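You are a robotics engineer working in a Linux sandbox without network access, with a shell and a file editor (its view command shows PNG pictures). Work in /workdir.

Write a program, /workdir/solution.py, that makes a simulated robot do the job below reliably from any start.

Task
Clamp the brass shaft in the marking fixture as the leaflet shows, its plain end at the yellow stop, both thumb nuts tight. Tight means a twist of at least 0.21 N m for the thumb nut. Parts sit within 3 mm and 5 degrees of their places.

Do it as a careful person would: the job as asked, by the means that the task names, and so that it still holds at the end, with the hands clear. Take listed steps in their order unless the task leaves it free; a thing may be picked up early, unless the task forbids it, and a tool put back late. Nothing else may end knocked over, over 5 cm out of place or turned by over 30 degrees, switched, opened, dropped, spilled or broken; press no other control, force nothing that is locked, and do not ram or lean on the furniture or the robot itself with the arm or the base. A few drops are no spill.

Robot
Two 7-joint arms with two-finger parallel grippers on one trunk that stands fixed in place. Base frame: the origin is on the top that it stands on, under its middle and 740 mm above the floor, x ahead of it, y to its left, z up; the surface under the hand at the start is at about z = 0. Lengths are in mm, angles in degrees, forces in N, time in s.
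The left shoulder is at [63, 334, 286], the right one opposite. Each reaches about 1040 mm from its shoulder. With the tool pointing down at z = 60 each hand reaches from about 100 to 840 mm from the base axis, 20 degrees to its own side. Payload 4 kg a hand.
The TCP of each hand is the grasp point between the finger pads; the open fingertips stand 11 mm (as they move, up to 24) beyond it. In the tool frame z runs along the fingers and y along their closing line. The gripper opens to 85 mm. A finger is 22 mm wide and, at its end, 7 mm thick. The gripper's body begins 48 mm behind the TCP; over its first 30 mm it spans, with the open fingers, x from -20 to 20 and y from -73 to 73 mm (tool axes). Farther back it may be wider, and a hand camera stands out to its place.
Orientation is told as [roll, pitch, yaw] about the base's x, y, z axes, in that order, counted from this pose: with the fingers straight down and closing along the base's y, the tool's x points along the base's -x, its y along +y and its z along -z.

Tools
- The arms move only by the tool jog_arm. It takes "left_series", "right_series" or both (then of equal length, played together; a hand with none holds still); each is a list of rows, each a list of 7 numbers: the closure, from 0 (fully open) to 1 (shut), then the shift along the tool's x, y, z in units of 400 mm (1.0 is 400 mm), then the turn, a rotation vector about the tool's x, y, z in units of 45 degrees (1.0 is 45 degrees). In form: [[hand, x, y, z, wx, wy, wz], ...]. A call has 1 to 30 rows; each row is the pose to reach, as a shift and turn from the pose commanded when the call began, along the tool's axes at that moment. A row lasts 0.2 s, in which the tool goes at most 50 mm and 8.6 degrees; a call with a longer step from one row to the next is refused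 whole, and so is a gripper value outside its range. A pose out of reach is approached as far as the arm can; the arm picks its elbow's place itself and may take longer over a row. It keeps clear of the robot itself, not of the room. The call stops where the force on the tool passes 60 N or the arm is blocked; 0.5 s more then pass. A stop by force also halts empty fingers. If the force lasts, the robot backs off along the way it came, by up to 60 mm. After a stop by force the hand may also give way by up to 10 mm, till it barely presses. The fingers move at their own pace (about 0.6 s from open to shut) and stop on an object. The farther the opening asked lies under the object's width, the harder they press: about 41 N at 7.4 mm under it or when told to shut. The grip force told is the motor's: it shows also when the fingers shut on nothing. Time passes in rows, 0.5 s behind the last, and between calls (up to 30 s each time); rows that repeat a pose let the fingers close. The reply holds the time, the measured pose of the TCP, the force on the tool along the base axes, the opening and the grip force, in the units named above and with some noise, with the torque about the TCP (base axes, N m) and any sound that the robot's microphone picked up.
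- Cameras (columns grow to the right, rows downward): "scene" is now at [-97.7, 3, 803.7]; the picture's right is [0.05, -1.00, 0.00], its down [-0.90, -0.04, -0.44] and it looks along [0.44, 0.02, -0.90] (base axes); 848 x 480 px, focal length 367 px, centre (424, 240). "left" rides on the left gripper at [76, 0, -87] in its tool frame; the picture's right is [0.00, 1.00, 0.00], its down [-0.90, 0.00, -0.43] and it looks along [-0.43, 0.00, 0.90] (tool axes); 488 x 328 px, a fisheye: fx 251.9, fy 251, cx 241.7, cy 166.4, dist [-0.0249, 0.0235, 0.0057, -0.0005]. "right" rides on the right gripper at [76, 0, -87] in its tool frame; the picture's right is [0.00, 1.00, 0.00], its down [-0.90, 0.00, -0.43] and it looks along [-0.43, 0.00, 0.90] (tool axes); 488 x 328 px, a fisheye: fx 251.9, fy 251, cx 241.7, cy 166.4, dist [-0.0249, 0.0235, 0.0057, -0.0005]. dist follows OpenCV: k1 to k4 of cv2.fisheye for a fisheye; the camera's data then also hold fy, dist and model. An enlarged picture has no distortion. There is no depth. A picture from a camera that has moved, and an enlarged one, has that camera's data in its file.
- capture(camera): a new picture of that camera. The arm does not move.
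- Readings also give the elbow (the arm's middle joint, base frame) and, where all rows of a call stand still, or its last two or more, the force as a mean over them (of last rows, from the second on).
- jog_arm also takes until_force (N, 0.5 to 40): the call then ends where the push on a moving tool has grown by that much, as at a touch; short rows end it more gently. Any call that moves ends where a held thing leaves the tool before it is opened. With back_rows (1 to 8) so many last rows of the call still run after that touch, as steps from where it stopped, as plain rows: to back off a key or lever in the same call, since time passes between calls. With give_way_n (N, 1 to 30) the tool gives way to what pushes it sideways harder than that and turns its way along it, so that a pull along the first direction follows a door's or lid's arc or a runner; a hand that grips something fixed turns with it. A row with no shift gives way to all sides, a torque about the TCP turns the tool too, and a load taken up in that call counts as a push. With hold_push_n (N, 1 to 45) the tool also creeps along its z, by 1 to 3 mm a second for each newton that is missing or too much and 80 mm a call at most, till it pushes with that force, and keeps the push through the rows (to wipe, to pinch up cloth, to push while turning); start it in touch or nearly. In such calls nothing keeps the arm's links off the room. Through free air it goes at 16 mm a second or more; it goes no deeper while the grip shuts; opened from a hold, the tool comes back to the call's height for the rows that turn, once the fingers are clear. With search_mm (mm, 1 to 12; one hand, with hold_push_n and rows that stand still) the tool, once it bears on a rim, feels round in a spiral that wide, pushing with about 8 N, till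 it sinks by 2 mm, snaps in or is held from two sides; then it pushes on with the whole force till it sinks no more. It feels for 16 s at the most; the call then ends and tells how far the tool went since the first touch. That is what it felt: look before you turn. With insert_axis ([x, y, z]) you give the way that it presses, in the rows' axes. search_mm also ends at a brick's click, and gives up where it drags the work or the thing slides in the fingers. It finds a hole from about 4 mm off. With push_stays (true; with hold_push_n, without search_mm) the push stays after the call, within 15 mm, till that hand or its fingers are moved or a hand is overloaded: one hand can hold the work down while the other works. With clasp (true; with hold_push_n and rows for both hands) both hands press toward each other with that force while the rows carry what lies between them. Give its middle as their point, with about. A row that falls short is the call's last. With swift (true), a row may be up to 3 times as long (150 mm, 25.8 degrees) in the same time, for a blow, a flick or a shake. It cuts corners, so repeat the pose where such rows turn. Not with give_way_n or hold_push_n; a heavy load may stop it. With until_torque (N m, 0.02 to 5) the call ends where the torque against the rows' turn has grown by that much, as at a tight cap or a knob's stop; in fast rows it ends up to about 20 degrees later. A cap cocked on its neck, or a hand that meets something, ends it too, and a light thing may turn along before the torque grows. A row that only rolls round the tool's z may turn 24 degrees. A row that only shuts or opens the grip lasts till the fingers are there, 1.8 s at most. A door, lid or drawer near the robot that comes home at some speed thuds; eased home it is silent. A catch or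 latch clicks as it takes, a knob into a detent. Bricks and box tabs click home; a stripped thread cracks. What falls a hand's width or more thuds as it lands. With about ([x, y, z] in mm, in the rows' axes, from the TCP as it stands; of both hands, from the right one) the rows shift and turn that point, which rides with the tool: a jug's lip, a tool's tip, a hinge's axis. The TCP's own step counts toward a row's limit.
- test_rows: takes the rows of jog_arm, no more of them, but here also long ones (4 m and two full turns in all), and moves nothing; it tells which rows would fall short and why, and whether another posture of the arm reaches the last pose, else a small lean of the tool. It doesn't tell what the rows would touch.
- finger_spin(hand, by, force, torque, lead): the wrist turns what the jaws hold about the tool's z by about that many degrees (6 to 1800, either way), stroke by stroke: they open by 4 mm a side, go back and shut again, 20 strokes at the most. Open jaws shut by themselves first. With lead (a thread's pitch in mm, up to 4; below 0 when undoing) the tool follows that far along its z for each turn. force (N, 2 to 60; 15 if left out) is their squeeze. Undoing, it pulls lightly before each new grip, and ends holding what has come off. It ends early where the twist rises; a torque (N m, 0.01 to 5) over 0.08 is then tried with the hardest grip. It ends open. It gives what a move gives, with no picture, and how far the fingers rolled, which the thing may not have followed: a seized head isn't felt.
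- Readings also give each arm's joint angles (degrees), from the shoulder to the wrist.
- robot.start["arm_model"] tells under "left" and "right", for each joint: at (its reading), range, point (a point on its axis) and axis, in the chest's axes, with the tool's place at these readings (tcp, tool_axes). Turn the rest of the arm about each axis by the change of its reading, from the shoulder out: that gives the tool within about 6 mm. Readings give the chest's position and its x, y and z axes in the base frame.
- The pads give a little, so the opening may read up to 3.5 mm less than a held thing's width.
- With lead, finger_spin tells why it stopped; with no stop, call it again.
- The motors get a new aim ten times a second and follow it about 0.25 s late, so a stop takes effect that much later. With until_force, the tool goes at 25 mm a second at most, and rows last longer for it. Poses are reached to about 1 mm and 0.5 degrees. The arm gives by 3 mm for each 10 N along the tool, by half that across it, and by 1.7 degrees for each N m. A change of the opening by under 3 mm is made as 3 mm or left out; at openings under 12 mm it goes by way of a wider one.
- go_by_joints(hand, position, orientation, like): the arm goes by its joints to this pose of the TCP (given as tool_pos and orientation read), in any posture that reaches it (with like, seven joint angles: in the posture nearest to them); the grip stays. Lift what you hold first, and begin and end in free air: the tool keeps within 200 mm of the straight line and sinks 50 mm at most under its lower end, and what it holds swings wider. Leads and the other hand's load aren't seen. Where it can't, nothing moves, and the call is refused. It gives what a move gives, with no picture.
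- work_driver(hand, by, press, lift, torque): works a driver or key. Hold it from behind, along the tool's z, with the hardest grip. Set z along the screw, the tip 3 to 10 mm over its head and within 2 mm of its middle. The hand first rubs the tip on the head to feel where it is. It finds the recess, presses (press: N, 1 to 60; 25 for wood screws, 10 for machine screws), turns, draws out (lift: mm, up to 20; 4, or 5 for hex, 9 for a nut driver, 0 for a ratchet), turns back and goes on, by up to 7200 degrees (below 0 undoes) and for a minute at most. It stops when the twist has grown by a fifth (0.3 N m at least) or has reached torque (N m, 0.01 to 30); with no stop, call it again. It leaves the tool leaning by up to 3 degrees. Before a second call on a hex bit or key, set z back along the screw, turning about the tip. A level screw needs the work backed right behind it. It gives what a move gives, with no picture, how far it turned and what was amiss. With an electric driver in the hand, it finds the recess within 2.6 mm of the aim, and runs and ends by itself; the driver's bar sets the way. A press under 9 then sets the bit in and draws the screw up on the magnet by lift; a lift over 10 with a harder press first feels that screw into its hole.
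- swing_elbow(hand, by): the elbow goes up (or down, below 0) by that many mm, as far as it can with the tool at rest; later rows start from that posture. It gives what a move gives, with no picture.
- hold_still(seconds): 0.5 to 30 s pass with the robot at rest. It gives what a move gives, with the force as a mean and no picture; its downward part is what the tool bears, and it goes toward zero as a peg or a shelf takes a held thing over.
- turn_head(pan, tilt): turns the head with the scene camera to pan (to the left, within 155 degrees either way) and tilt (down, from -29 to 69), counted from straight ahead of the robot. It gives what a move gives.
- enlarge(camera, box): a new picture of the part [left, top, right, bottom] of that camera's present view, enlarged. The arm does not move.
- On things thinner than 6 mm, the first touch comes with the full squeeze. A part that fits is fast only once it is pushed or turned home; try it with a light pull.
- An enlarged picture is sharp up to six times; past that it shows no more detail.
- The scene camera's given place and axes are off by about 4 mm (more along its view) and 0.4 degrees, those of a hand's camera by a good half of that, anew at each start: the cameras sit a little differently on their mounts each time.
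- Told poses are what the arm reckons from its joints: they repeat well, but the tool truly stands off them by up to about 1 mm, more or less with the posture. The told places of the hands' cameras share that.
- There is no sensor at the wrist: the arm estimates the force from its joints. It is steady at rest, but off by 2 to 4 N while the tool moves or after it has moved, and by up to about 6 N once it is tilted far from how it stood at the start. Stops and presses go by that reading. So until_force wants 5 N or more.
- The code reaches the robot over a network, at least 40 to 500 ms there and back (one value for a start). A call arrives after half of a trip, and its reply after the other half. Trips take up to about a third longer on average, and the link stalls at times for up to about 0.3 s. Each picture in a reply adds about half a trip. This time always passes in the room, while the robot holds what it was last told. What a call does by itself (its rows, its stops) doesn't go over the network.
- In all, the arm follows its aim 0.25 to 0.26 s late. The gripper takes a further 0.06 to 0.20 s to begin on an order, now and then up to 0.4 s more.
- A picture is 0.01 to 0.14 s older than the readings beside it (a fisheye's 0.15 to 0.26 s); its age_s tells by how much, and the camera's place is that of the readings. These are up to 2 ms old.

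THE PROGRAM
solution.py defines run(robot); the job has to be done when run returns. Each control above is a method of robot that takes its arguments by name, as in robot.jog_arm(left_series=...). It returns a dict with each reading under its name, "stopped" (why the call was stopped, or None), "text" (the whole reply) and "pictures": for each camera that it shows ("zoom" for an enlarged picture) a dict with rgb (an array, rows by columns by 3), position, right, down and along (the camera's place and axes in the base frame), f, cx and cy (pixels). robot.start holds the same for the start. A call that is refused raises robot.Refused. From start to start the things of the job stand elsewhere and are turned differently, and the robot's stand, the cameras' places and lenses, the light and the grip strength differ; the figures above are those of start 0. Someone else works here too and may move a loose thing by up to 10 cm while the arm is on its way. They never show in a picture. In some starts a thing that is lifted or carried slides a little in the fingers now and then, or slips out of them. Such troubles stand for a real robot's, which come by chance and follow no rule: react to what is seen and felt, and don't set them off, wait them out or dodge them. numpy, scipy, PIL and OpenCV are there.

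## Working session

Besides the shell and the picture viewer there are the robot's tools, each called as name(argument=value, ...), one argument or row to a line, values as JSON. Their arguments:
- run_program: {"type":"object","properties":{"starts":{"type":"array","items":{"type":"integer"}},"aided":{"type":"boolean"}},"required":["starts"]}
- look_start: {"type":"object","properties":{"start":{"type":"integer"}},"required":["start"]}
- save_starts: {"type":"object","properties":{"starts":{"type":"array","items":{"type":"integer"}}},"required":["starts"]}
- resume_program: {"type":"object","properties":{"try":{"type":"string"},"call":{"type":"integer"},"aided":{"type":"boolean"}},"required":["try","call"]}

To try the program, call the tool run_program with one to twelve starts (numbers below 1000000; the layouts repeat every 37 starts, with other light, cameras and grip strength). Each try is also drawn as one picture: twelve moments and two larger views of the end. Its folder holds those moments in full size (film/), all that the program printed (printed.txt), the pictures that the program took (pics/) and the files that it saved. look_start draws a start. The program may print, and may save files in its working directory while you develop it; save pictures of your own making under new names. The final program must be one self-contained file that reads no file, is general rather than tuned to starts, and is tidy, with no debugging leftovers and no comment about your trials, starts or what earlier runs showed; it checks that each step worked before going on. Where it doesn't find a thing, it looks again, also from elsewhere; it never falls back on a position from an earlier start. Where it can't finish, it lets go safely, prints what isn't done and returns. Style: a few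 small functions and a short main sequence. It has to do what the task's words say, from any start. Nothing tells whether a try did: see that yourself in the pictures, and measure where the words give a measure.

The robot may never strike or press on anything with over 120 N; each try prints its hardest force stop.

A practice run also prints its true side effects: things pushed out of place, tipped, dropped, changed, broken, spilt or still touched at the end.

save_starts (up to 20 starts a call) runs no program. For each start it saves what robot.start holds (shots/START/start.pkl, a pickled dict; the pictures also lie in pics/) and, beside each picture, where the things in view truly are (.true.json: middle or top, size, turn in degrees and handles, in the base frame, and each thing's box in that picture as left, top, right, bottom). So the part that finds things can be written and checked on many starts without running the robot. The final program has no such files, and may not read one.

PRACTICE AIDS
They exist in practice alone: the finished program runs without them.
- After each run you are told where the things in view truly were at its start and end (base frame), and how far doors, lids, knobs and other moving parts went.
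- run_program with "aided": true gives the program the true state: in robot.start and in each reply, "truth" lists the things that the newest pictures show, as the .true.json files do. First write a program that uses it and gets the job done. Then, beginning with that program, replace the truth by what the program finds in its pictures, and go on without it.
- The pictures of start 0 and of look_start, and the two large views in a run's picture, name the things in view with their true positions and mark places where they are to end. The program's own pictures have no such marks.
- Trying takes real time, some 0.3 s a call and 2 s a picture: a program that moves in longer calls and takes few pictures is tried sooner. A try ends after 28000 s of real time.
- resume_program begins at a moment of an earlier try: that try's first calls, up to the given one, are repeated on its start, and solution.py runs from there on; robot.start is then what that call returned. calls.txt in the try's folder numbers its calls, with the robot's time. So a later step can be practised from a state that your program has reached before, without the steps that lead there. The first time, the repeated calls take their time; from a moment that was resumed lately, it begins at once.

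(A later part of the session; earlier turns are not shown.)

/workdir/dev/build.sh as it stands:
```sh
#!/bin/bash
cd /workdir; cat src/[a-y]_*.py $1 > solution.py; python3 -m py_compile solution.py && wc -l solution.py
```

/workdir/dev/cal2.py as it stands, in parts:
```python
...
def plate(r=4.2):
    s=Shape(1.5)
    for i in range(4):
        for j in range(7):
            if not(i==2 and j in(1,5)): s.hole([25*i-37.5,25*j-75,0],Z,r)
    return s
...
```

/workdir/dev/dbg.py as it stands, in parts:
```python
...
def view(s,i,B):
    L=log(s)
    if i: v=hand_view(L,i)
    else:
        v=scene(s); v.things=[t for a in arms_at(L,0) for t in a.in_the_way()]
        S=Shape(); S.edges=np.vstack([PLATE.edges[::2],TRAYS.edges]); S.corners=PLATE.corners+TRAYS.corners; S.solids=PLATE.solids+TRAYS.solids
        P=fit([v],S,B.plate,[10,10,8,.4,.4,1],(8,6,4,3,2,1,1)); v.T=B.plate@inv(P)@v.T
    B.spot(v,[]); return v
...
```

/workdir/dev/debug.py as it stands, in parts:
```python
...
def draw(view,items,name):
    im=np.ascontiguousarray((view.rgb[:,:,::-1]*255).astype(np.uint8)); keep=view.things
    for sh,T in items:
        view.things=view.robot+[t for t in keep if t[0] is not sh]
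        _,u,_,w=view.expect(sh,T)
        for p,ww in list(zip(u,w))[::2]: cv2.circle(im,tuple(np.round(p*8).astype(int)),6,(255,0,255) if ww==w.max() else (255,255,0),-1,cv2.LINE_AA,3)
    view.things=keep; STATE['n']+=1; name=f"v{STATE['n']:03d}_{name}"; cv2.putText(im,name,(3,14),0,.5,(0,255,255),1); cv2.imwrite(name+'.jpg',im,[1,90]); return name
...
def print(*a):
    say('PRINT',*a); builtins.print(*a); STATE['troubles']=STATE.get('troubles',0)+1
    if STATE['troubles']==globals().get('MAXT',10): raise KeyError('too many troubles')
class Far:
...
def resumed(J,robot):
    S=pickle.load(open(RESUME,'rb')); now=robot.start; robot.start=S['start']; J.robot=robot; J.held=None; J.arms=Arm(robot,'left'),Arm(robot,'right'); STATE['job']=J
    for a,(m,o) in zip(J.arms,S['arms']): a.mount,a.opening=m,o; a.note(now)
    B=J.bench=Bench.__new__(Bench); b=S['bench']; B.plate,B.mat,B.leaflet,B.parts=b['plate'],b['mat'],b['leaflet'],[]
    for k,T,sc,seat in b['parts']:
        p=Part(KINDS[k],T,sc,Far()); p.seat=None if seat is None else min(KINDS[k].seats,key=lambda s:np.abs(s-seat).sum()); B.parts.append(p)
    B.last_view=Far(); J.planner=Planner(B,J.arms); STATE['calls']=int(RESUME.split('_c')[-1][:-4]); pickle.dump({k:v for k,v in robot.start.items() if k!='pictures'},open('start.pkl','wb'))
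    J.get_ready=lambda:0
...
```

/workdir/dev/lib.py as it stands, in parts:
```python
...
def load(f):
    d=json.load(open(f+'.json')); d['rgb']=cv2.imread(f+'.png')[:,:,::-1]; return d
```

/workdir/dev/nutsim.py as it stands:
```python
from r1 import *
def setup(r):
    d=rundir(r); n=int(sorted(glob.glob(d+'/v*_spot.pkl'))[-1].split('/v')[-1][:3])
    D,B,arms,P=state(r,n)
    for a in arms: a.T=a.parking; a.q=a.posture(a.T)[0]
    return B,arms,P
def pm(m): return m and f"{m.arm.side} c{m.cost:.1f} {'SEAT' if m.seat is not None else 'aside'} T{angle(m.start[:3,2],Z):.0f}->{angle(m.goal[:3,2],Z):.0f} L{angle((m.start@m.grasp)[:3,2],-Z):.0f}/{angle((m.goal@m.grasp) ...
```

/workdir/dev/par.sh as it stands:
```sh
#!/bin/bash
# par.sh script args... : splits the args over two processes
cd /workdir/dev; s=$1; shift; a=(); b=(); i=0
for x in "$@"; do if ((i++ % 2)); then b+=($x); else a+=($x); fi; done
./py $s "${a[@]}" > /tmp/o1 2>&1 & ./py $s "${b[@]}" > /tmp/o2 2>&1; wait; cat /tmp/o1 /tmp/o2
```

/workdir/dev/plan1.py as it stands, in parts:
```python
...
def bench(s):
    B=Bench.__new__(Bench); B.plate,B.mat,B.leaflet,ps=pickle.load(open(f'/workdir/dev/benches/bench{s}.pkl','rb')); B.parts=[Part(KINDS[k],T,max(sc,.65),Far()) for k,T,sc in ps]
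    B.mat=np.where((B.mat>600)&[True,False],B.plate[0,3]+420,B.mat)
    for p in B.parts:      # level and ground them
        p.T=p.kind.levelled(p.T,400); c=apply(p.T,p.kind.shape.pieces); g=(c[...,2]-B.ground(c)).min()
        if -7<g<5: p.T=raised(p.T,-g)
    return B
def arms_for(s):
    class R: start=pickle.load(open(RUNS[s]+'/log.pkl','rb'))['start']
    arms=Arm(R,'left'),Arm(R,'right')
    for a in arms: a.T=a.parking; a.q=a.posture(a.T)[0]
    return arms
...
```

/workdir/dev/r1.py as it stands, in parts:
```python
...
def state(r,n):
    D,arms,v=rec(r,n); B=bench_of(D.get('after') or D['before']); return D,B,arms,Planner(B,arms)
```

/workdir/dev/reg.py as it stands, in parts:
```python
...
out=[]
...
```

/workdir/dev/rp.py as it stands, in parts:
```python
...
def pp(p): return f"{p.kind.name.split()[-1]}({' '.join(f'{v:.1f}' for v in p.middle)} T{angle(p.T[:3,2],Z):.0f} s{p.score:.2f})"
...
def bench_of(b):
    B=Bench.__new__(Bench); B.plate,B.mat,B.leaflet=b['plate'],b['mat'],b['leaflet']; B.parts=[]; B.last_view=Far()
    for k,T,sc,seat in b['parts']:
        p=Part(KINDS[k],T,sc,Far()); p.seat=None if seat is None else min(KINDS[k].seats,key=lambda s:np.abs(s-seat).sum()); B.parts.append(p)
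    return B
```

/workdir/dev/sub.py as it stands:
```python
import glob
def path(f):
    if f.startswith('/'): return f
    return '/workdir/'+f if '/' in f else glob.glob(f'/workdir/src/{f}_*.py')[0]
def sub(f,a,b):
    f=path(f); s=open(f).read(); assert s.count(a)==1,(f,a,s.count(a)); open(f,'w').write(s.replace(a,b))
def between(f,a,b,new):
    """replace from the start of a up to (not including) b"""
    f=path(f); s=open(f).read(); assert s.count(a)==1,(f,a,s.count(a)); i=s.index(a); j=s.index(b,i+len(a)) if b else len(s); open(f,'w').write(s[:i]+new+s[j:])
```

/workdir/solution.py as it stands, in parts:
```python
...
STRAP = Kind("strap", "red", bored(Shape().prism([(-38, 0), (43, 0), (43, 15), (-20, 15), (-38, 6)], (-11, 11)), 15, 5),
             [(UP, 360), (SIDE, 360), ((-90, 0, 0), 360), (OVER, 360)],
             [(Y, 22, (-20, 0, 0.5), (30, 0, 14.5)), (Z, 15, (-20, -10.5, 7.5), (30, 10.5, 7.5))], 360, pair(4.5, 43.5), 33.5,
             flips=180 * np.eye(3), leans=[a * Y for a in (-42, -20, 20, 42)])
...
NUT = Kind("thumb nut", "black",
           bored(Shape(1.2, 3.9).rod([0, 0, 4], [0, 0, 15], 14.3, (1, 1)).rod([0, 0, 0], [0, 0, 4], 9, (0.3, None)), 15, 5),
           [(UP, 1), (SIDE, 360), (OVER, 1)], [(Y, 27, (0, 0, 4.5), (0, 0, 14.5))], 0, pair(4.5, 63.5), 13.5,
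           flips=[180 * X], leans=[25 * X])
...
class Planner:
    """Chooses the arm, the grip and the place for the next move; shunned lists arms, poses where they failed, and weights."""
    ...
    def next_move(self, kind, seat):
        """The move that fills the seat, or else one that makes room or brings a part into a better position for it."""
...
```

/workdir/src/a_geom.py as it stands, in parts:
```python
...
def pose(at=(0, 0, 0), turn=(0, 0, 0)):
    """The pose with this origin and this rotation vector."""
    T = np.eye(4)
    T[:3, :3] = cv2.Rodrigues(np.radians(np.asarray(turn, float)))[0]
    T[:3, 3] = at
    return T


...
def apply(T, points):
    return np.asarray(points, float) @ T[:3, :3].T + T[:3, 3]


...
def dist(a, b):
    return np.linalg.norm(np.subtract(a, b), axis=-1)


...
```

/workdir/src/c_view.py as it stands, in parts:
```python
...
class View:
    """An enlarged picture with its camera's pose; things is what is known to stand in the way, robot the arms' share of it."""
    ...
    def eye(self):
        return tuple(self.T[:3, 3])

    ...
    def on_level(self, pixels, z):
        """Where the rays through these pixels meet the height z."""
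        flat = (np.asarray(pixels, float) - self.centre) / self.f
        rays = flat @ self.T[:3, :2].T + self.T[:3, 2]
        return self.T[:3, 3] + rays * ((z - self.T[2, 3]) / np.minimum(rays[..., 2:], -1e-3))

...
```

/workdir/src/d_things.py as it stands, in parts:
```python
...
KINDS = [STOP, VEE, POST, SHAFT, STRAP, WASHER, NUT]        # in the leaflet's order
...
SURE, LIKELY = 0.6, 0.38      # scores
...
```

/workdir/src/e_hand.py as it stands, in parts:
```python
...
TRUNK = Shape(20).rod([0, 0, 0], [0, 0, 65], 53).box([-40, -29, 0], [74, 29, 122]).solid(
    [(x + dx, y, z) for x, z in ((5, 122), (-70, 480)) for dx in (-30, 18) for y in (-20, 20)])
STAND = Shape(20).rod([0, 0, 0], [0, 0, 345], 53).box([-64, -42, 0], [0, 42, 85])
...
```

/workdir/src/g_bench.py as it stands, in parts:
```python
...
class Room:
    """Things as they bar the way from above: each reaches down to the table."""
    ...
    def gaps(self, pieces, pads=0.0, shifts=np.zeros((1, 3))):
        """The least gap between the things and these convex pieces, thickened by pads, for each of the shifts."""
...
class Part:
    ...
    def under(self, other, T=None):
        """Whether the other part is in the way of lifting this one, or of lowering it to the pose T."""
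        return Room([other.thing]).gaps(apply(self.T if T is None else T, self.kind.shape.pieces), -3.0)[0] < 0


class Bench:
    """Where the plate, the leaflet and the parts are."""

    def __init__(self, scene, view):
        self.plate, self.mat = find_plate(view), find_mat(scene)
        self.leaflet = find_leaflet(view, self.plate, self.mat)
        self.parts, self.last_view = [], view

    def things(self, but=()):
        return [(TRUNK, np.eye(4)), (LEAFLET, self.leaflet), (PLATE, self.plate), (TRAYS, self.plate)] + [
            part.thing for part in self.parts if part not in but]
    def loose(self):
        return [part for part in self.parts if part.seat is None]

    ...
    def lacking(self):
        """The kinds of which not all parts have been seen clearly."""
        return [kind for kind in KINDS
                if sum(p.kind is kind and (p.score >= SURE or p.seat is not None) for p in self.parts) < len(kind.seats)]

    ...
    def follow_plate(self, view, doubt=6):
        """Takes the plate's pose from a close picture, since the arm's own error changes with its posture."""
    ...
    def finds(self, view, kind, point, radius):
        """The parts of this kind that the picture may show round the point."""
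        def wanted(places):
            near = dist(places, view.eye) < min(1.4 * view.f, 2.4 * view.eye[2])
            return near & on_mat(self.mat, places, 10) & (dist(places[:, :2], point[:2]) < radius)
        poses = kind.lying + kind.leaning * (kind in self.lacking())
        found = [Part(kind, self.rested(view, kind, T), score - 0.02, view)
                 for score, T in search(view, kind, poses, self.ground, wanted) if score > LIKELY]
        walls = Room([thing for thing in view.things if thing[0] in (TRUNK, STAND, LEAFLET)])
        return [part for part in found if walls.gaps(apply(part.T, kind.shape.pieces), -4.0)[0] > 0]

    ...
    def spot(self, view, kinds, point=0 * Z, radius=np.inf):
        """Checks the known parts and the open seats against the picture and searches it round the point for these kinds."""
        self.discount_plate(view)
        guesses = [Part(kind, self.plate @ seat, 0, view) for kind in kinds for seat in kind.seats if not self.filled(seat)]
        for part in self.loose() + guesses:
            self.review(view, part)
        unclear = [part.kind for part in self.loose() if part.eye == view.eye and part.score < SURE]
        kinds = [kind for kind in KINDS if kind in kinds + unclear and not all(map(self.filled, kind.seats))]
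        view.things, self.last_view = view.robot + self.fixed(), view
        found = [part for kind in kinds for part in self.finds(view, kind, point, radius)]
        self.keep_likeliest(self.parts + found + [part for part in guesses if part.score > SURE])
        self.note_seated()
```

View /tmp/m5.png

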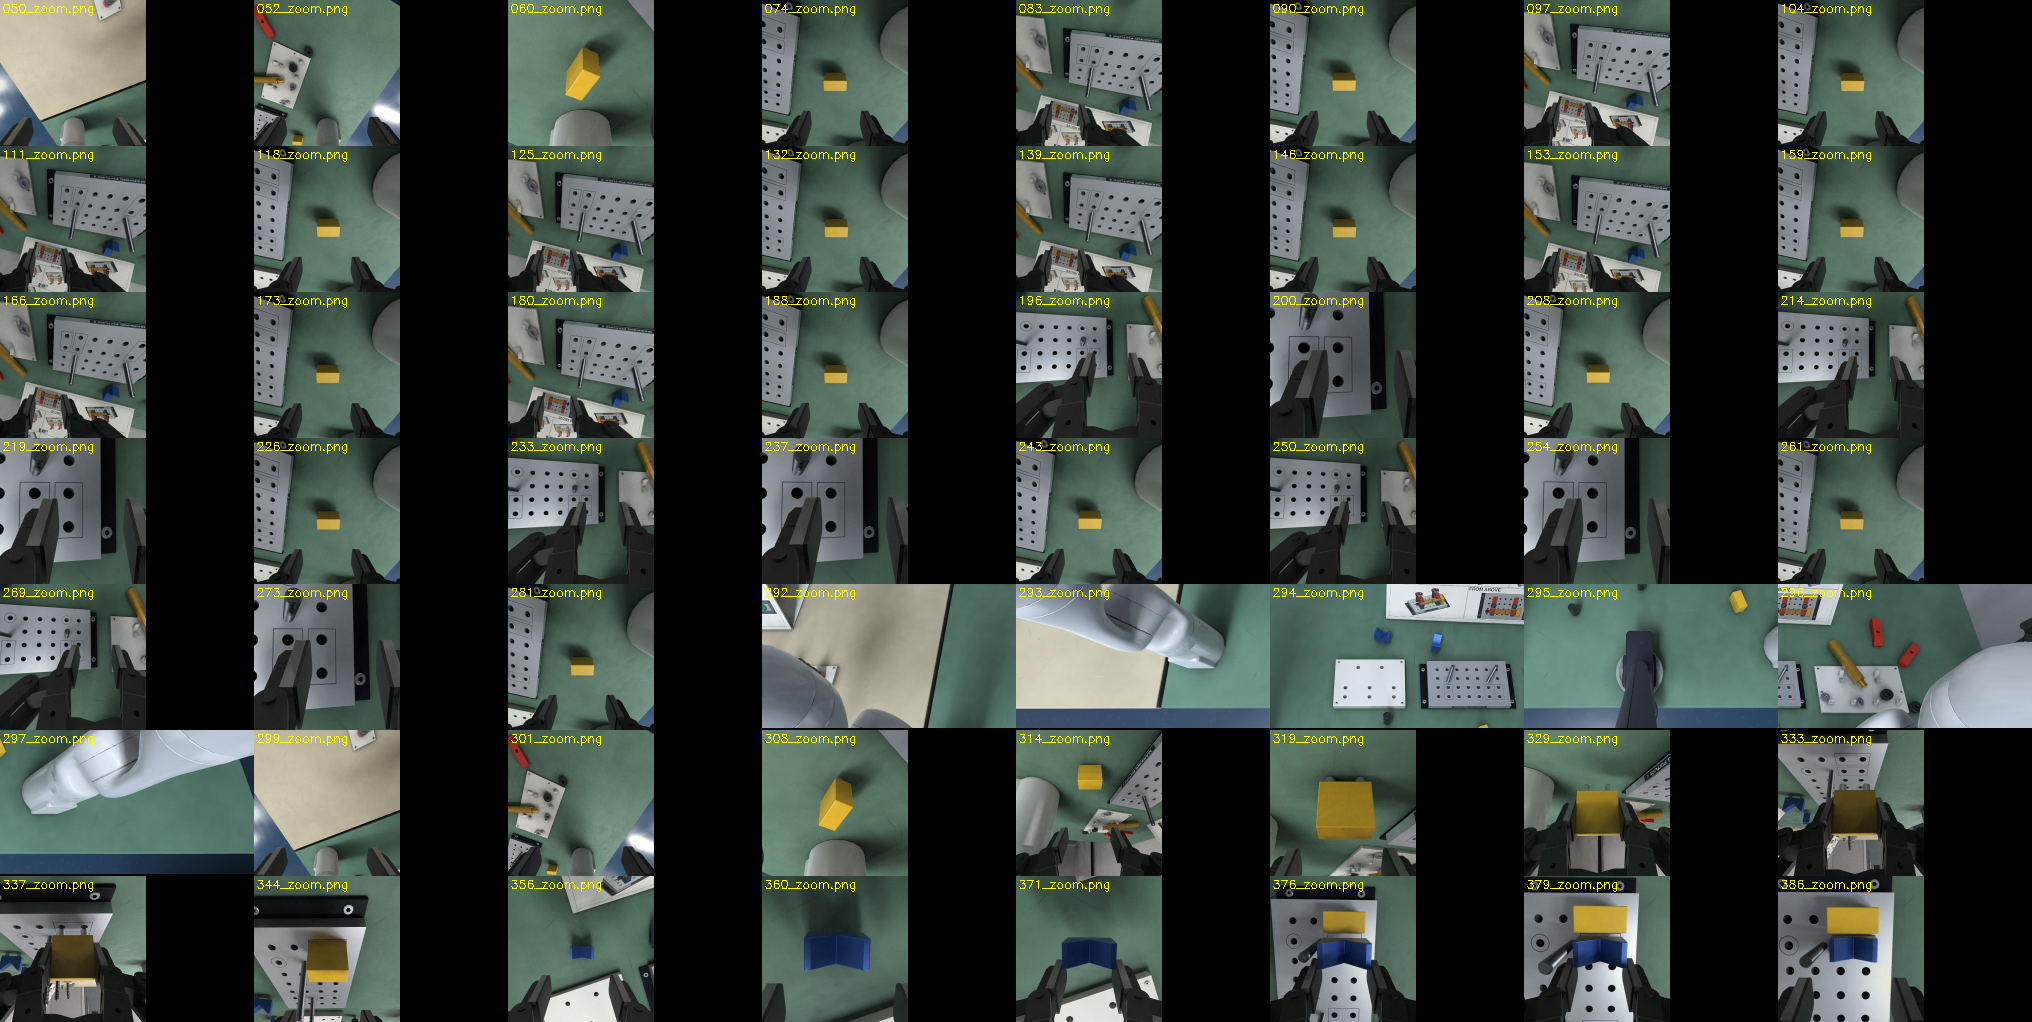

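```bash
cd /workdir; ls -d runs/*_start7; dev/py - <<'E'
from nutsim import *
r=sorted(glob.glob('/workdir/runs/*_start7'))[-1].split('/')[-1]
D,B,arms,P=state(r,3); print(p6(B.plate))
d='/workdir/runs/040_start303/pics/'
ims=[]
for n in (90,208,196,83):
    B.parts=[]
    v=View(load(d+f'{n:03d}_zoom'),[(TRUNK,np.eye(4))]+[(STAND,pose(a.foot)) for a in arms]); v.things=v.robot
    if n in(90,208):
        pt=v.on_level(np.array(v.rgb.shape[1::-1])/2,20)
        print('pt',pt,B.follow_plate(v),p6(B.plate))
        B.spot(v,KINDS,pt,145); print(n,[pp(p) for p in B.parts])
    else: print(n,v.on_level(np.array(v.rgb.shape[1::-1])/2,20),v.on_level(np.array(v.rgb.shape[1::-1])/2,60))
    ims.append(cv2.resize(draw(v,[p.thing for p in B.parts]),(500,500)))
cv2.imwrite('/tmp/m3.png',np.vstack([np.hstack(ims[:2]),np.hstack(ims[2:])]))
E
```

```text
runs/011_start7
runs/014_start7
runs/015_start7
runs/016_start7
runs/017_start7
runs/018_start7
runs/024_start7
(301.8 -205.8 19.1 | 0.0 0.0 0.2)
pt [ 166.1 -238.7   20. ] True (307.2 -207.1 19.6 | 0.0 0.0 0.0)
90 ['stop(161.9 -229.2 28.8 T0 s0.90)', 'post(283.5 -284.7 39.6 T93 s0.76)', 'post(285.5 -260.4 33.9 T93 s0.41)']
pt [ 166.2 -238.7   20. ] True (307.0 -207.2 20.1 | -0.0 0.0 -0.0)
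208 ['stop(161.5 -228.7 27.4 T0 s0.90)', 'post(283.6 -284.6 39.4 T90 s0.75)']
196 [ 267.5 -267.6   20. ] [ 270.3 -264.6   60. ]
83 [ 320.2 -257.7   20. ] [ 284.7 -260.    60. ]
```

View /tmp/m3.png

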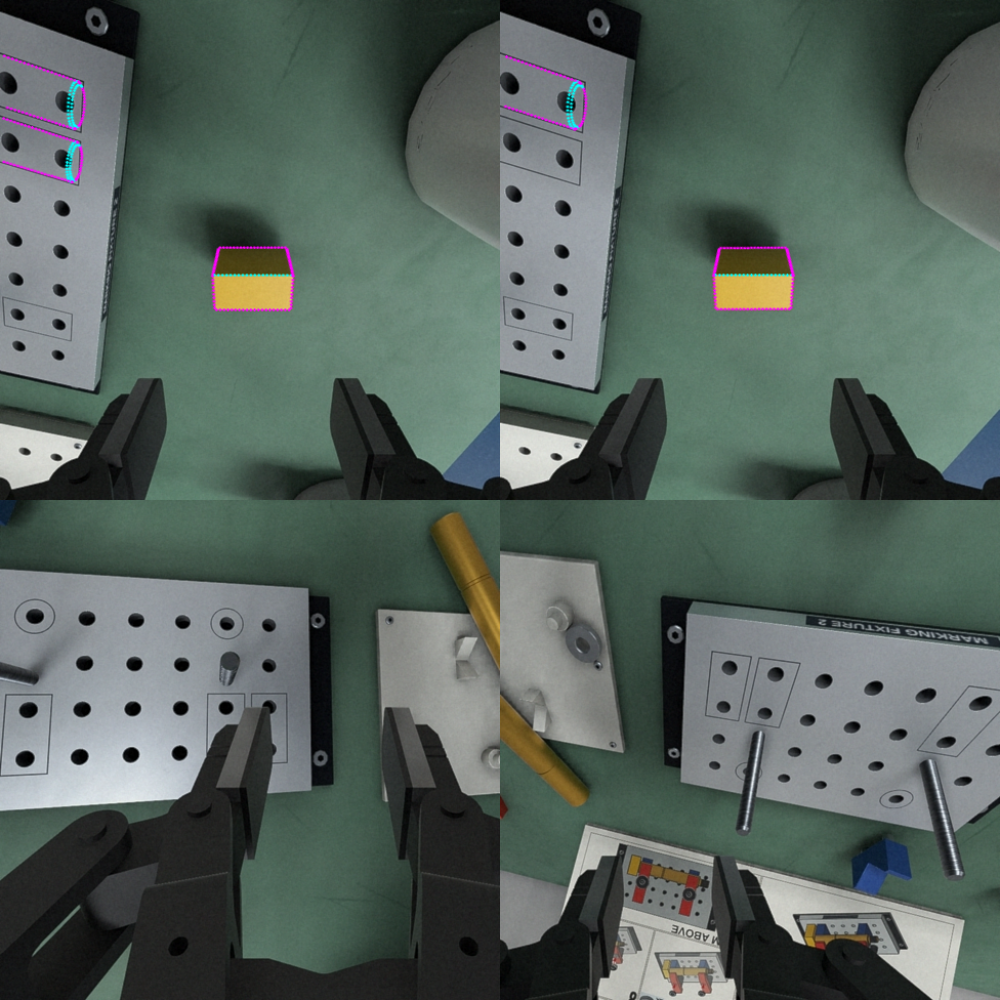

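```bash
cd /workdir; sed -n 1,150p src/c_view.py; cat dev/reg.py
```

```text
# ---------------------------------------------------------------- pictures

MAT = (0.27, 0.36, 0.313)      # the mat's colour in white light
PAINTS = ("red", "yellow", "blue")


class View:
    """An enlarged picture with its camera's pose; things is what is known to stand in the way, robot the arms' share of it."""

    def __init__(self, picture, robot, mount=np.eye(4)):
        self.rgb = np.asarray(picture["rgb"], np.float32) / 255
        self.f, self.centre = picture["f"], np.array([picture["cx"], picture["cy"]]) - 0.5
        self.T = frame(picture["position"], picture["down"], picture["along"]) @ mount
        self.robot = self.things = robot
        linear = cv2.GaussianBlur(self.rgb ** 2.2, (0, 0), 0.8)
        self.light = cv2.GaussianBlur(linear.mean(axis=2), (0, 0), 2.5) ** 0.8 + 0.015
        self.gx, self.gy = (cv2.Sobel(linear, -1, *d, scale=1 / 8) for d in ((1, 0), (0, 1)))

    @property
    def eye(self):
        return tuple(self.T[:3, 3])

    def project(self, points):
        c = apply(inv(self.T), points)
        return c[..., :2] / np.maximum(c[..., 2:], 1.0) * self.f + self.centre

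    def on_level(self, pixels, z):
        """Where the rays through these pixels meet the height z."""
        flat = (np.asarray(pixels, float) - self.centre) / self.f
        rays = flat @ self.T[:3, :2].T + self.T[:3, 2]
        return self.T[:3, 3] + rays * ((z - self.T[2, 3]) / np.minimum(rays[..., 2:], -1e-3))

    def grain(self, point):
        """The size of a pixel at this point."""
        return max((point - self.T[:3, 3]) @ self.T[:3, 2], 30) / self.f

    def shows(self, points):
        """Which of the points are in the picture and not behind a known thing."""
        if len(points) > 4000:
            return np.concatenate([self.shows(some) for some in np.array_split(points, len(points) // 2000)])
        u = self.project(points)
        seen = ((u > 3) & (u < np.array(self.rgb.shape[1::-1]) - 3)).all(axis=1)
        eye, middle = self.T[:3, 3], points.sum(axis=0) / max(1, len(points))
        sight, spread = unit(middle - eye), dist(points, middle).max(initial=0)
        for shape, T in self.things:
            way = apply(T, shape.middle) - eye
            if way @ way - (way @ sight) ** 2 < (shape.size + spread) ** 2:
                seen[seen] = ~shape.hides(apply(inv(T), points[seen]), apply(inv(T), eye), -0.7)
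        return seen

    def share(self, shape, T):
        """The share of the outline of the shape's body that is in sight."""
        points = shape.outline(apply(inv(T), self.T[:3, 3]))[0]
        return self.shows(apply(T, points[points[:, 2] >= shape.foot])).mean()

    def expect(self, shape, T, anywhere=False):
        """The shape's visible edge points, their pixels, the edges' normals there and their weights."""
        points, tangents, rim = shape.outline(apply(inv(T), self.T[:3, 3]))
        seen = np.ones(len(points), bool) if anywhere else self.shows(apply(T, points))
        points, tangents = points[seen], tangents[seen]
        u = self.project(apply(T, points))
        along = unit(self.project(apply(T, points + 0.1 * tangents)) - u)
        return points, u, along[:, ::-1] * [1, -1], np.where(rim[seen], 1.0, 0.5) / max(1, len(rim))

    def colours(self):
        """For each colour's name, which pixels have it (1) and which may have it (0.5)."""
        smooth = cv2.GaussianBlur(self.rgb, (0, 0), 1.0)
        red, green, blue = cv2.split(smooth)
        mat = (green > 1.15 * red) & (green > blue) & (green > 0.12)
        if mat.mean() > 0.05:
            smooth *= np.float32(MAT) / np.median(smooth[::3, ::3][mat[::3, ::3]], axis=0)
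        hue, full, bright = cv2.split(cv2.cvtColor(smooth, cv2.COLOR_RGB2HSV))
        mat = (hue > 90) & (hue < 185) & (full > 0.15)
        black = (bright < np.where(mat, 0.21, 0.45)) & (full * bright < 0.08)
        masks = {"green": mat,
                 "red": ((hue < 20) | (hue > 340)) * (bright > 0.12) * np.select([full > 0.3, full > 0.12], [1, 0.5]),
                 "yellow": (hue > 25) & (hue < 70) & (full > 0.25), "blue": (hue > 200) & (hue < 250) & (full > 0.35),
                 "black": black * np.where(bright < np.where(mat, 0.05, 0.26), 1, 0.5),
                 "grey": ~mat & (full < 0.3) & (bright > 0.17)}
        return {name: np.float32(mask) for name, mask in masks.items()}

    def painted(self):
        """For each paint, which pixels lie on or right beside it."""
        return {name: cv2.dilate(np.ceil(self.colours[name]), disc(2)) for name in PAINTS}

    def filling(self, shape, T, colour):
        """The shares of the shape's silhouette that may have and that has this colour, and of a band round it that has it."""
        eye, grid = apply(inv(T), self.T[:3, 3]), np.linspace(-1, 1, 41) * (shape.size + 4)
        facing = frame(shape.middle, [0.3, 0.9, 0.1], shape.middle - eye)
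        points = apply(facing, np.stack(np.meshgrid(grid, grid, 0), axis=-1).reshape(-1, 3))
        inner, near, band = (shape.hides(2 * points - eye, eye, inset) for inset in (1.0, -1.2, -4.5))
        seen = self.shows(apply(T, points + (eye - points) * shape.size / dist(eye, shape.middle)))
        inside, outside = (self.has(colour, apply(T, points[which & seen])) for which in (inner, band & ~near))
        return [np.sum(which) / (len(which) + 0.1) for which in (inside > 0, inside == 1, outside == 1)]

    def has(self, colour, points):
        return self.colours[colour][tuple(self.project(points).round().astype(int).T[::-1])]

    def steel(self, shape, T):
        """From -1 to 1: how plainly there is steel where the shape's pins would show, and none beside them."""
        eye = apply(inv(T), self.T[:3, 3])
        sight, found = unit(eye - shape.middle), []
        for offsets in ((-2.5, -1.2, 0, 1.2, 2.5), (-7, -6, 6, 7)):
            points = np.vstack([shape.pins + 5 * sight + offset * unit(np.cross(sight, Z)) for offset in offsets])
            found.append(self.has("grey", apply(T, points[self.shows(apply(T, points)) & ~shape.hides(points, eye)])))
        on, beside = (np.sum(grey == 1) / (len(grey) + 0.1) for grey in found)
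        return (on * max(0, 1 - 2 * beside) - 0.8 * (1 - on)) * min(1, len(found[0]) / 25)

    def edge_maps(self):
        """For eight directions, how clear an edge lies at or near each pixel."""
        xx, xy, yy = (np.sum(a * b, axis=2) for a, b in ((self.gx, self.gx), (self.gx, self.gy), (self.gy, self.gy)))
        maps = []
        for a in np.arange(8) * np.pi / 8:
            across = np.abs(xx * np.cos(a) ** 2 + xy * np.sin(2 * a) + yy * np.sin(a) ** 2).astype(np.float32)
            clear = clearness(np.sqrt(across), np.sqrt(np.abs(xx + yy - across)), self.light)
            maps.append((cv2.dilate(clear, disc(max(1, 1.3 * self.f / self.T[2, 3]))) + clear) / 2)
        return np.array(maps)

    def edges_at(self, pixels, normals, shifts=(0, 0)):
        """How clear an edge with each of these normals lies at or near its pixel, for each of the shifts."""
        _, rows, columns = self.edge_maps.shape
        direction = np.round(np.arctan2(normals[:, 1], normals[:, 0]) * 8 / np.pi).astype(int) % 8
        places = direction * rows * columns + np.round(pixels).astype(int) @ [1, columns]
        return self.edge_maps.take(places + np.dot(shifts, [1, columns])[..., None], mode="clip")

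    def match(self, shape, T, reach):
        """For each visible edge point, the picture's edge that lies within reach (pixels) of it, and how clear it is."""
        points, u, normals, weights = self.expect(shape, T)
        if not len(points):
            return points, u, normals, weights, weights
        s = np.arange(-np.ceil(reach) - 1, np.ceil(reach) + 1.1)
        pixels = (u[:, None] + s[:, None] * normals[:, None]).astype(np.float32)
        gx, gy, light = (cv2.remap(g, pixels, None, cv2.INTER_LINEAR, borderMode=cv2.BORDER_REPLICATE)
                         for g in (self.gx, self.gy, self.light))
        nx, ny = normals.astype(np.float32).T[:, :, None, None]
        slope = np.linalg.norm(gx * nx + gy * ny, axis=2)
        clear = clearness(slope, np.linalg.norm(gx * ny - gy * nx, axis=2), light)
        if shape.paint:
            clear *= np.maximum(cv2.remap(self.painted[shape.paint], pixels, None, cv2.INTER_NEAREST),
                                np.where(points[:, 2:] < shape.foot, 1, 0.25))
        peaks = clear[:, 1:-1] * (slope[:, 1:-1] >= slope[:, :-2]) * (slope[:, 1:-1] > slope[:, 2:])
        k = np.argmax(peaks ** 2 * np.exp(-(s[1:-1] / reach) ** 2), axis=1)
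        before, best, after = (slope[np.arange(len(k)), k + i] for i in (0, 1, 2))
        shift = s[k + 1] + np.clip(0.5 * (after - before) / (2 * best - before - after + 1e-9), -0.5, 0.5)
        return points, u + shift[:, None] * normals, normals, weights, peaks[np.arange(len(k)), k]


from rp import *
import hashlib
out=[]
for r,ns in (('039_start34',(1,2,3,5,6,20,40,60,101,102)),('037_start13',(40,44)),('039_start33',(4,5,9))):
    for n in ns:
        f=glob.glob(f'/workdir/runs/{r}/v{n:03d}_spot.pkl')
        if not f: continue
        D,arms,v=rec(r,n); B=bench_of(D['before']); B.spot(v,[KINDS[k] for k in D['kinds']],*D['near'])
        out.append(' '.join(pp(p)+str(p.seat is None) for p in B.parts))
print(len(out),hashlib.md5('\n'.join(out).encode()).hexdigest())
```

```bash
cd /workdir; dev/py - <<'E'
from sub import *
sub('g','''    """Where the plate, the leaflet and the parts are."""
''','''    """Where the plate, the leaflet and the parts are; refuted lists the parts that a later look did not bear out."""
''')
sub('g','self.parts, self.last_view = [], view','self.parts, self.refuted, self.last_view = [], [], view')
sub('g','''        walls = Room([thing for thing in view.things''','''        if kind not in self.lacking():
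            found = [part for part in found
                     if not any(other.kind is kind and dist(other.middle, part.middle) < 20 for other in self.refuted)]
        walls = Room([thing for thing in view.things''')
sub('g','''        unclear = [part.kind for part in self.loose()''','''        self.refuted += [part for part in self.loose() if part.score <= LIKELY]
        unclear = [part.kind for part in self.loose()''')
sub('dev/rp.py','B.parts=[]; B.last_view=Far()','B.parts=[]; B.refuted=[]; B.last_view=Far()')
sub('dev/debug.py','B.last_view=Far();','B.last_view=Far(); B.refuted=[];')
E
dev/py dev/reg.py; dev/par.sh plan1.py 0 1 2 4 5 7 9 11 13 14 15 16 20 21 23 24 25 26 27 29 30 33 34 35 > /tmp/plan_new.txt; grep -c . /tmp/plan_new.txt; grep '!!' /tmp/plan_new.txt | cut -c1-400; grep -o 'c[0-9][0-9]\.[0-9]' /tmp/plan_new.txt
```

```text
15 d228fc45f4307684ef2dfa12d443812d
24
21 block:l40 c8.2 L15/15 | post>T90-90:r18 c4.1 L0/0 | post:r18 c6.7 L45/45 | !!strapstrap(385.4 -236.4 7.5 T0 s0.76) | !!thumb nutnut(402.1 -213.8 7.5 T0 s0.69)
c10.0
```

```bash
cd /workdir; dev/py - <<'E'
from plan1 import *
for w in (1,2,4):
    B=bench(21); arms=arms_for(21); P=Planner(B,arms); out=[]
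    for kind in KINDS:
        for seat in kind.seats:
            P.shunned=[]
            for n in range(6):
                try: m=P.next_move(kind,seat)
                except Trouble as e:
                    out.append('!'); P.shunned.append((arms[0],arms[0].T,w)); continue
                if kind in (STRAP,NUT): out.append(f"{m.part.kind.name.split()[-1]}{'' if m.seat is not None else '>'} c{m.cost:.1f}")
                m.part.T,m.part.seat=(m.goal if m.seat is None else B.plate@m.seat),m.seat
                if m.seat is not None: break
    print(w,out)
E
dev/build.sh src/z_main.py; wc -l solution.py; awk 'length>130' solution.py | wc -l; python3 -m pyflakes solution.py 2>/dev/null | head; cp solution.py old/final_v2.py; rm -rf old/src_v2; cp -r src old/src_v2; diff old/final_v1.py solution.py
```

```text
1 ['strap c3.4', '!', '!', '!', '!', '!', '!', 'nut c2.1', '!', '!', '!', '!', '!', '!']
2 ['strap c3.4', '!', '!', '!', '!', '!', '!', 'nut c2.1', '!', '!', '!', '!', '!', '!']
4 ['strap c3.4', '!', '!', '!', '!', '!', '!', 'nut c2.1', '!', '!', '!', '!', '!', '!']
1747 solution.py
1747 solution.py
0
1011c1011
<     """Where the plate, the leaflet and the parts are."""
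---
>     """Where the plate, the leaflet and the parts are; refuted lists the parts that a later look did not bear out."""
1016c1016
<         self.parts, self.last_view = [], view
---
>         self.parts, self.refuted, self.last_view = [], [], view
1108a1109,1111
>         if kind not in self.lacking():
>             found = [part for part in found
>                      if not any(other.kind is kind and dist(other.middle, part.middle) < 20 for other in self.refuted)]
1134a1138
>         self.refuted += [part for part in self.loose() if part.score <= LIKELY]
1167c1171
<             good = inset.max(axis=1) > ample / 2
---
>             good = inset.max(axis=1) > 2.5
1171c1175
<             found.append(Grip(width, T, shifts, costs))
---
>             found.append(Grip(width, T, shifts, costs + 8 * (cover[good].max(axis=1) <= 0.5)))
1275c1279
<     def holds(self, arm, room, grip, poses, ease, q, limit, margin):
---
>     def holds(self, arm, room, grip, poses, ease, q, limit, least):
1282c1286
<                 table[i] = ease[i] + np.where(gaps > 2.6 * margin - 2, 2 / np.maximum(gaps, 0.6), np.inf)
---
>                 table[i] = ease[i] + np.where(gaps > least, 2 / np.maximum(gaps, 0.6), np.inf)
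1297c1301,1302
<         move, limit = None, TOO_HARD + min(9, 2.5 * sum(weight for *_, weight in self.shunned))
---
>         need = min(9, 2.5 * sum(weight for *_, weight in self.shunned))     # after failures, harder and tighter moves will do
>         move, limit, least = None, TOO_HARD + need, (0.6 if len(starts) else -0.7) - max(0, need - 5)
1300c1305
<                 costs, which = zip(*(self.holds(arm, room, grip, *end, end[1].min() + limit - bound, margin) for end in ends))
---
>                 costs, which = zip(*(self.holds(arm, room, grip, *end, end[1].min() + limit - bound, least) for end in ends))
1338c1343,1344
<         costs = np.min([self.ease(arm, tools)[0] for arm in self.arms], axis=0)
---
>         costs = np.min([[cost if np.isfinite(cost) and self.limbs_clear(arm, q, room) else np.inf
>                          for cost, q in zip(*self.ease(arm, tools))] for arm in self.arms], axis=0)
1711c1717
<     for attempt in range(14):
---
>     for attempt in range(18):
1717a1724,1725
>             if attempt % 4 == 3 and not fitter.bench.filled(seat):
>                 raise Trouble(f"the {kind.name} is still not in its place")
```

```bash
cd /workdir; ls -d runs/*_start21; for d in $(ls -d runs/*_start21 | tail -2); do echo $d; grep -E "PRINT|plan (strap|nut)" $d/log.txt | cut -c1-150; done; dev/py - <<'E'
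from plan1 import *
B=bench(21); print([pp(p) for p in B.parts]); 
for a in B.parts:
    for b in B.parts:
        if a is not b and a.under(b): print(pp(a),'under',pp(b),Room([b.thing]).gaps(apply(a.T,a.kind.shape.pieces),-3.0))
E
```

```text
runs/012_start21
runs/026_start21
runs/012_start21
runs/026_start21
[316s c135] PRINT Trying again: the right arm did not arrive (stopped in row 4 (right hand): the held thing left the tool; the commanded pose is now t
[593s c292] PRINT Trying again: the right arm found no clear path.
[829s c420] plan strap(386.9 -236.4 8.6 T0 s0.94) seat right w22 c3.4 L0/0 TRUE[-1.9 -0.6 -0.6]T0
[842s c425] plan strap(386.3 -235.5 8.5 T0 s0.51) seat right w22 c2.3 L0/0 TRUE[-1.3 -1.5 -0.5]T0
[852s c428] plan strap(386.4 -235.7 8.6 T0 s0.40) seat right w22 c2.3 L0/0 TRUE[-1.4 -1.3 -0.6]T0
[882s c446] plan strap(376.7 -130.6 8.5 T0 s1.00) seat right w22 c3.3 L0/0 TRUE[-0.7 -1.4 -0.5]T0
[887s c449] plan strap(376.4 -131.4 7.7 T0 s0.95) seat right w22 c2.2 L0/0 TRUE[-0.4 -0.6  0.3]T0
[893s c452] plan strap(376.2 -131.0 7.9 T0 s0.97) seat right w22 c2.2 L0/0 TRUE[-0.2 -1.   0.1]T0
[994s c493] PRINT Trying again: the strap did not go down to its place.
[1039s c519] plan strap(374.1 -134.2 8.4 T0 s0.90) seat right w22 c3.5 L0/0 TRUE[-0.1 -0.8 -0.4]T0
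[1047s c523] plan strap(374.6 -134.0 8.7 T0 s0.93) seat right w22 c2.3 L0/0 TRUE[-0.6 -1.  -0.7]T0
[1053s c526] plan strap(374.8 -133.9 8.5 T0 s0.97) seat right w22 c2.3 L0/0 TRUE[-0.8 -1.1 -0.5]T0
[1240s c629] plan nut(347.3 -389.2 8.3 T180 s1.07) ASIDE left w27 c-0.0 L52/38 TRUE[-0.3  2.2 -0.3]T180
[1252s c633] plan nut(346.7 -388.8 11.0 T180 s0.91) ASIDE left w27 c-0.8 L52/38 TRUE[ 0.3  1.8 -3. ]T180
[1267s c638] plan nut(347.2 -384.0 7.6 T180 s1.21) ASIDE left w27 c-0.6 L52/38 TRUE[-0.2 -3.   0.4]T180
[1281s c647] PRINT Trying again: the left arm did not arrive (stopped in row 2 (left hand): the held thing left the tool; the commanded pose is now th
[1286s c651] plan nut(306.6 -396.7 19.9 T90 s1.22) ASIDE right w27 c5.7 L38/38 TRUE[ 37.4   0.7 -11.9]T180
[1311s c660] plan nut(345.4 -395.4 7.5 T180 s0.98) ASIDE right w27 c1.1 L37/53 TRUE[-1.4 -0.6  0.5]T180
[1325s c664] plan nut(344.3 -396.5 7.5 T180 s0.91) ASIDE right w27 c0.5 L38/53 TRUE[-0.3  0.5  0.5]T180
[1356s c684] plan nut(321.2 -523.1 14.0 T90 s0.96) ASIDE right w27 c-1.0 L45/45 TRUE[-2.2 -1.9 -0. ]T90
[1366s c687] plan nut(318.2 -525.2 14.0 T90 s0.85) ASIDE right w27 c-1.4 L45/45 TRUE[ 0.8  0.2 -0. ]T90
[1374s c690] plan nut(317.9 -525.3 14.1 T90 s0.80) ASIDE right w27 c-1.4 L45/45 TRUE[ 1.1  0.3 -0.1]T90
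[1405s c709] plan nut(460.3 -500.7 7.5 T0 s0.77) seat right w27 c1.5 L0/0 TRUE[-0.3 -0.3  0.5]T0
[1411s c713] plan nut(460.6 -501.2 7.4 T0 s0.89) seat right w27 c0.9 L0/0 TRUE[-0.6  0.2  0.6]T0
[1657s c752] plan nut(422.2 -62.4 8.0 T0 s0.88) seat left w27 c5.1 L0/0 TRUE[-0.2 -0.6 -0. ]T0
[1674s c758] plan nut(420.2 -64.3 8.1 T0 s0.74) seat left w27 c2.6 L0/0 TRUE[ 1.8  1.3 -0.1]T0
[1679s c761] plan nut(420.4 -64.3 8.1 T0 s0.86) seat left w27 c2.7 L0/0 TRUE[ 1.6  1.3 -0.1]T0
[1892s c782] PRINT The shaft is clamped and both thumb nuts are tight.
['stop(360.5 38.1 25.3 T0 s0.96)', 'strap(375.6 -131.8 7.5 T0 s0.94)', 'washer(227.2 -314.2 8.5 T0 s0.92)', 'block(436.8 190.7 20.3 T0 s0.87)', 'block(41.6 127.0 20.3 T0 s0.87)', 'post(73.4 78.2 26.8 T0 s0.87)', 'nut(343.7 -382.7 7.5 T0 s0.86)', 'strap(385.4 -236.4 7.5 T0 s0.76)', 'washer(198.0 -243.0 8.5 T0 s0.75)', 'post(161.9 192.4 8.9 T90 s0.70)', 'shaft(377.7 -333.0 13.2 T90 s0.70)', 'nut(402.1 -213.8 7.5 T0 s0.69)']
strap(385.4 -236.4 7.5 T0 s0.76) under nut(402.1 -213.8 7.5 T0 s0.69) [-14.966278]
nut(402.1 -213.8 7.5 T0 s0.69) under strap(385.4 -236.4 7.5 T0 s0.76) [-13.331444]grep: runs/012_start21/log.txt: No such file or directory
```

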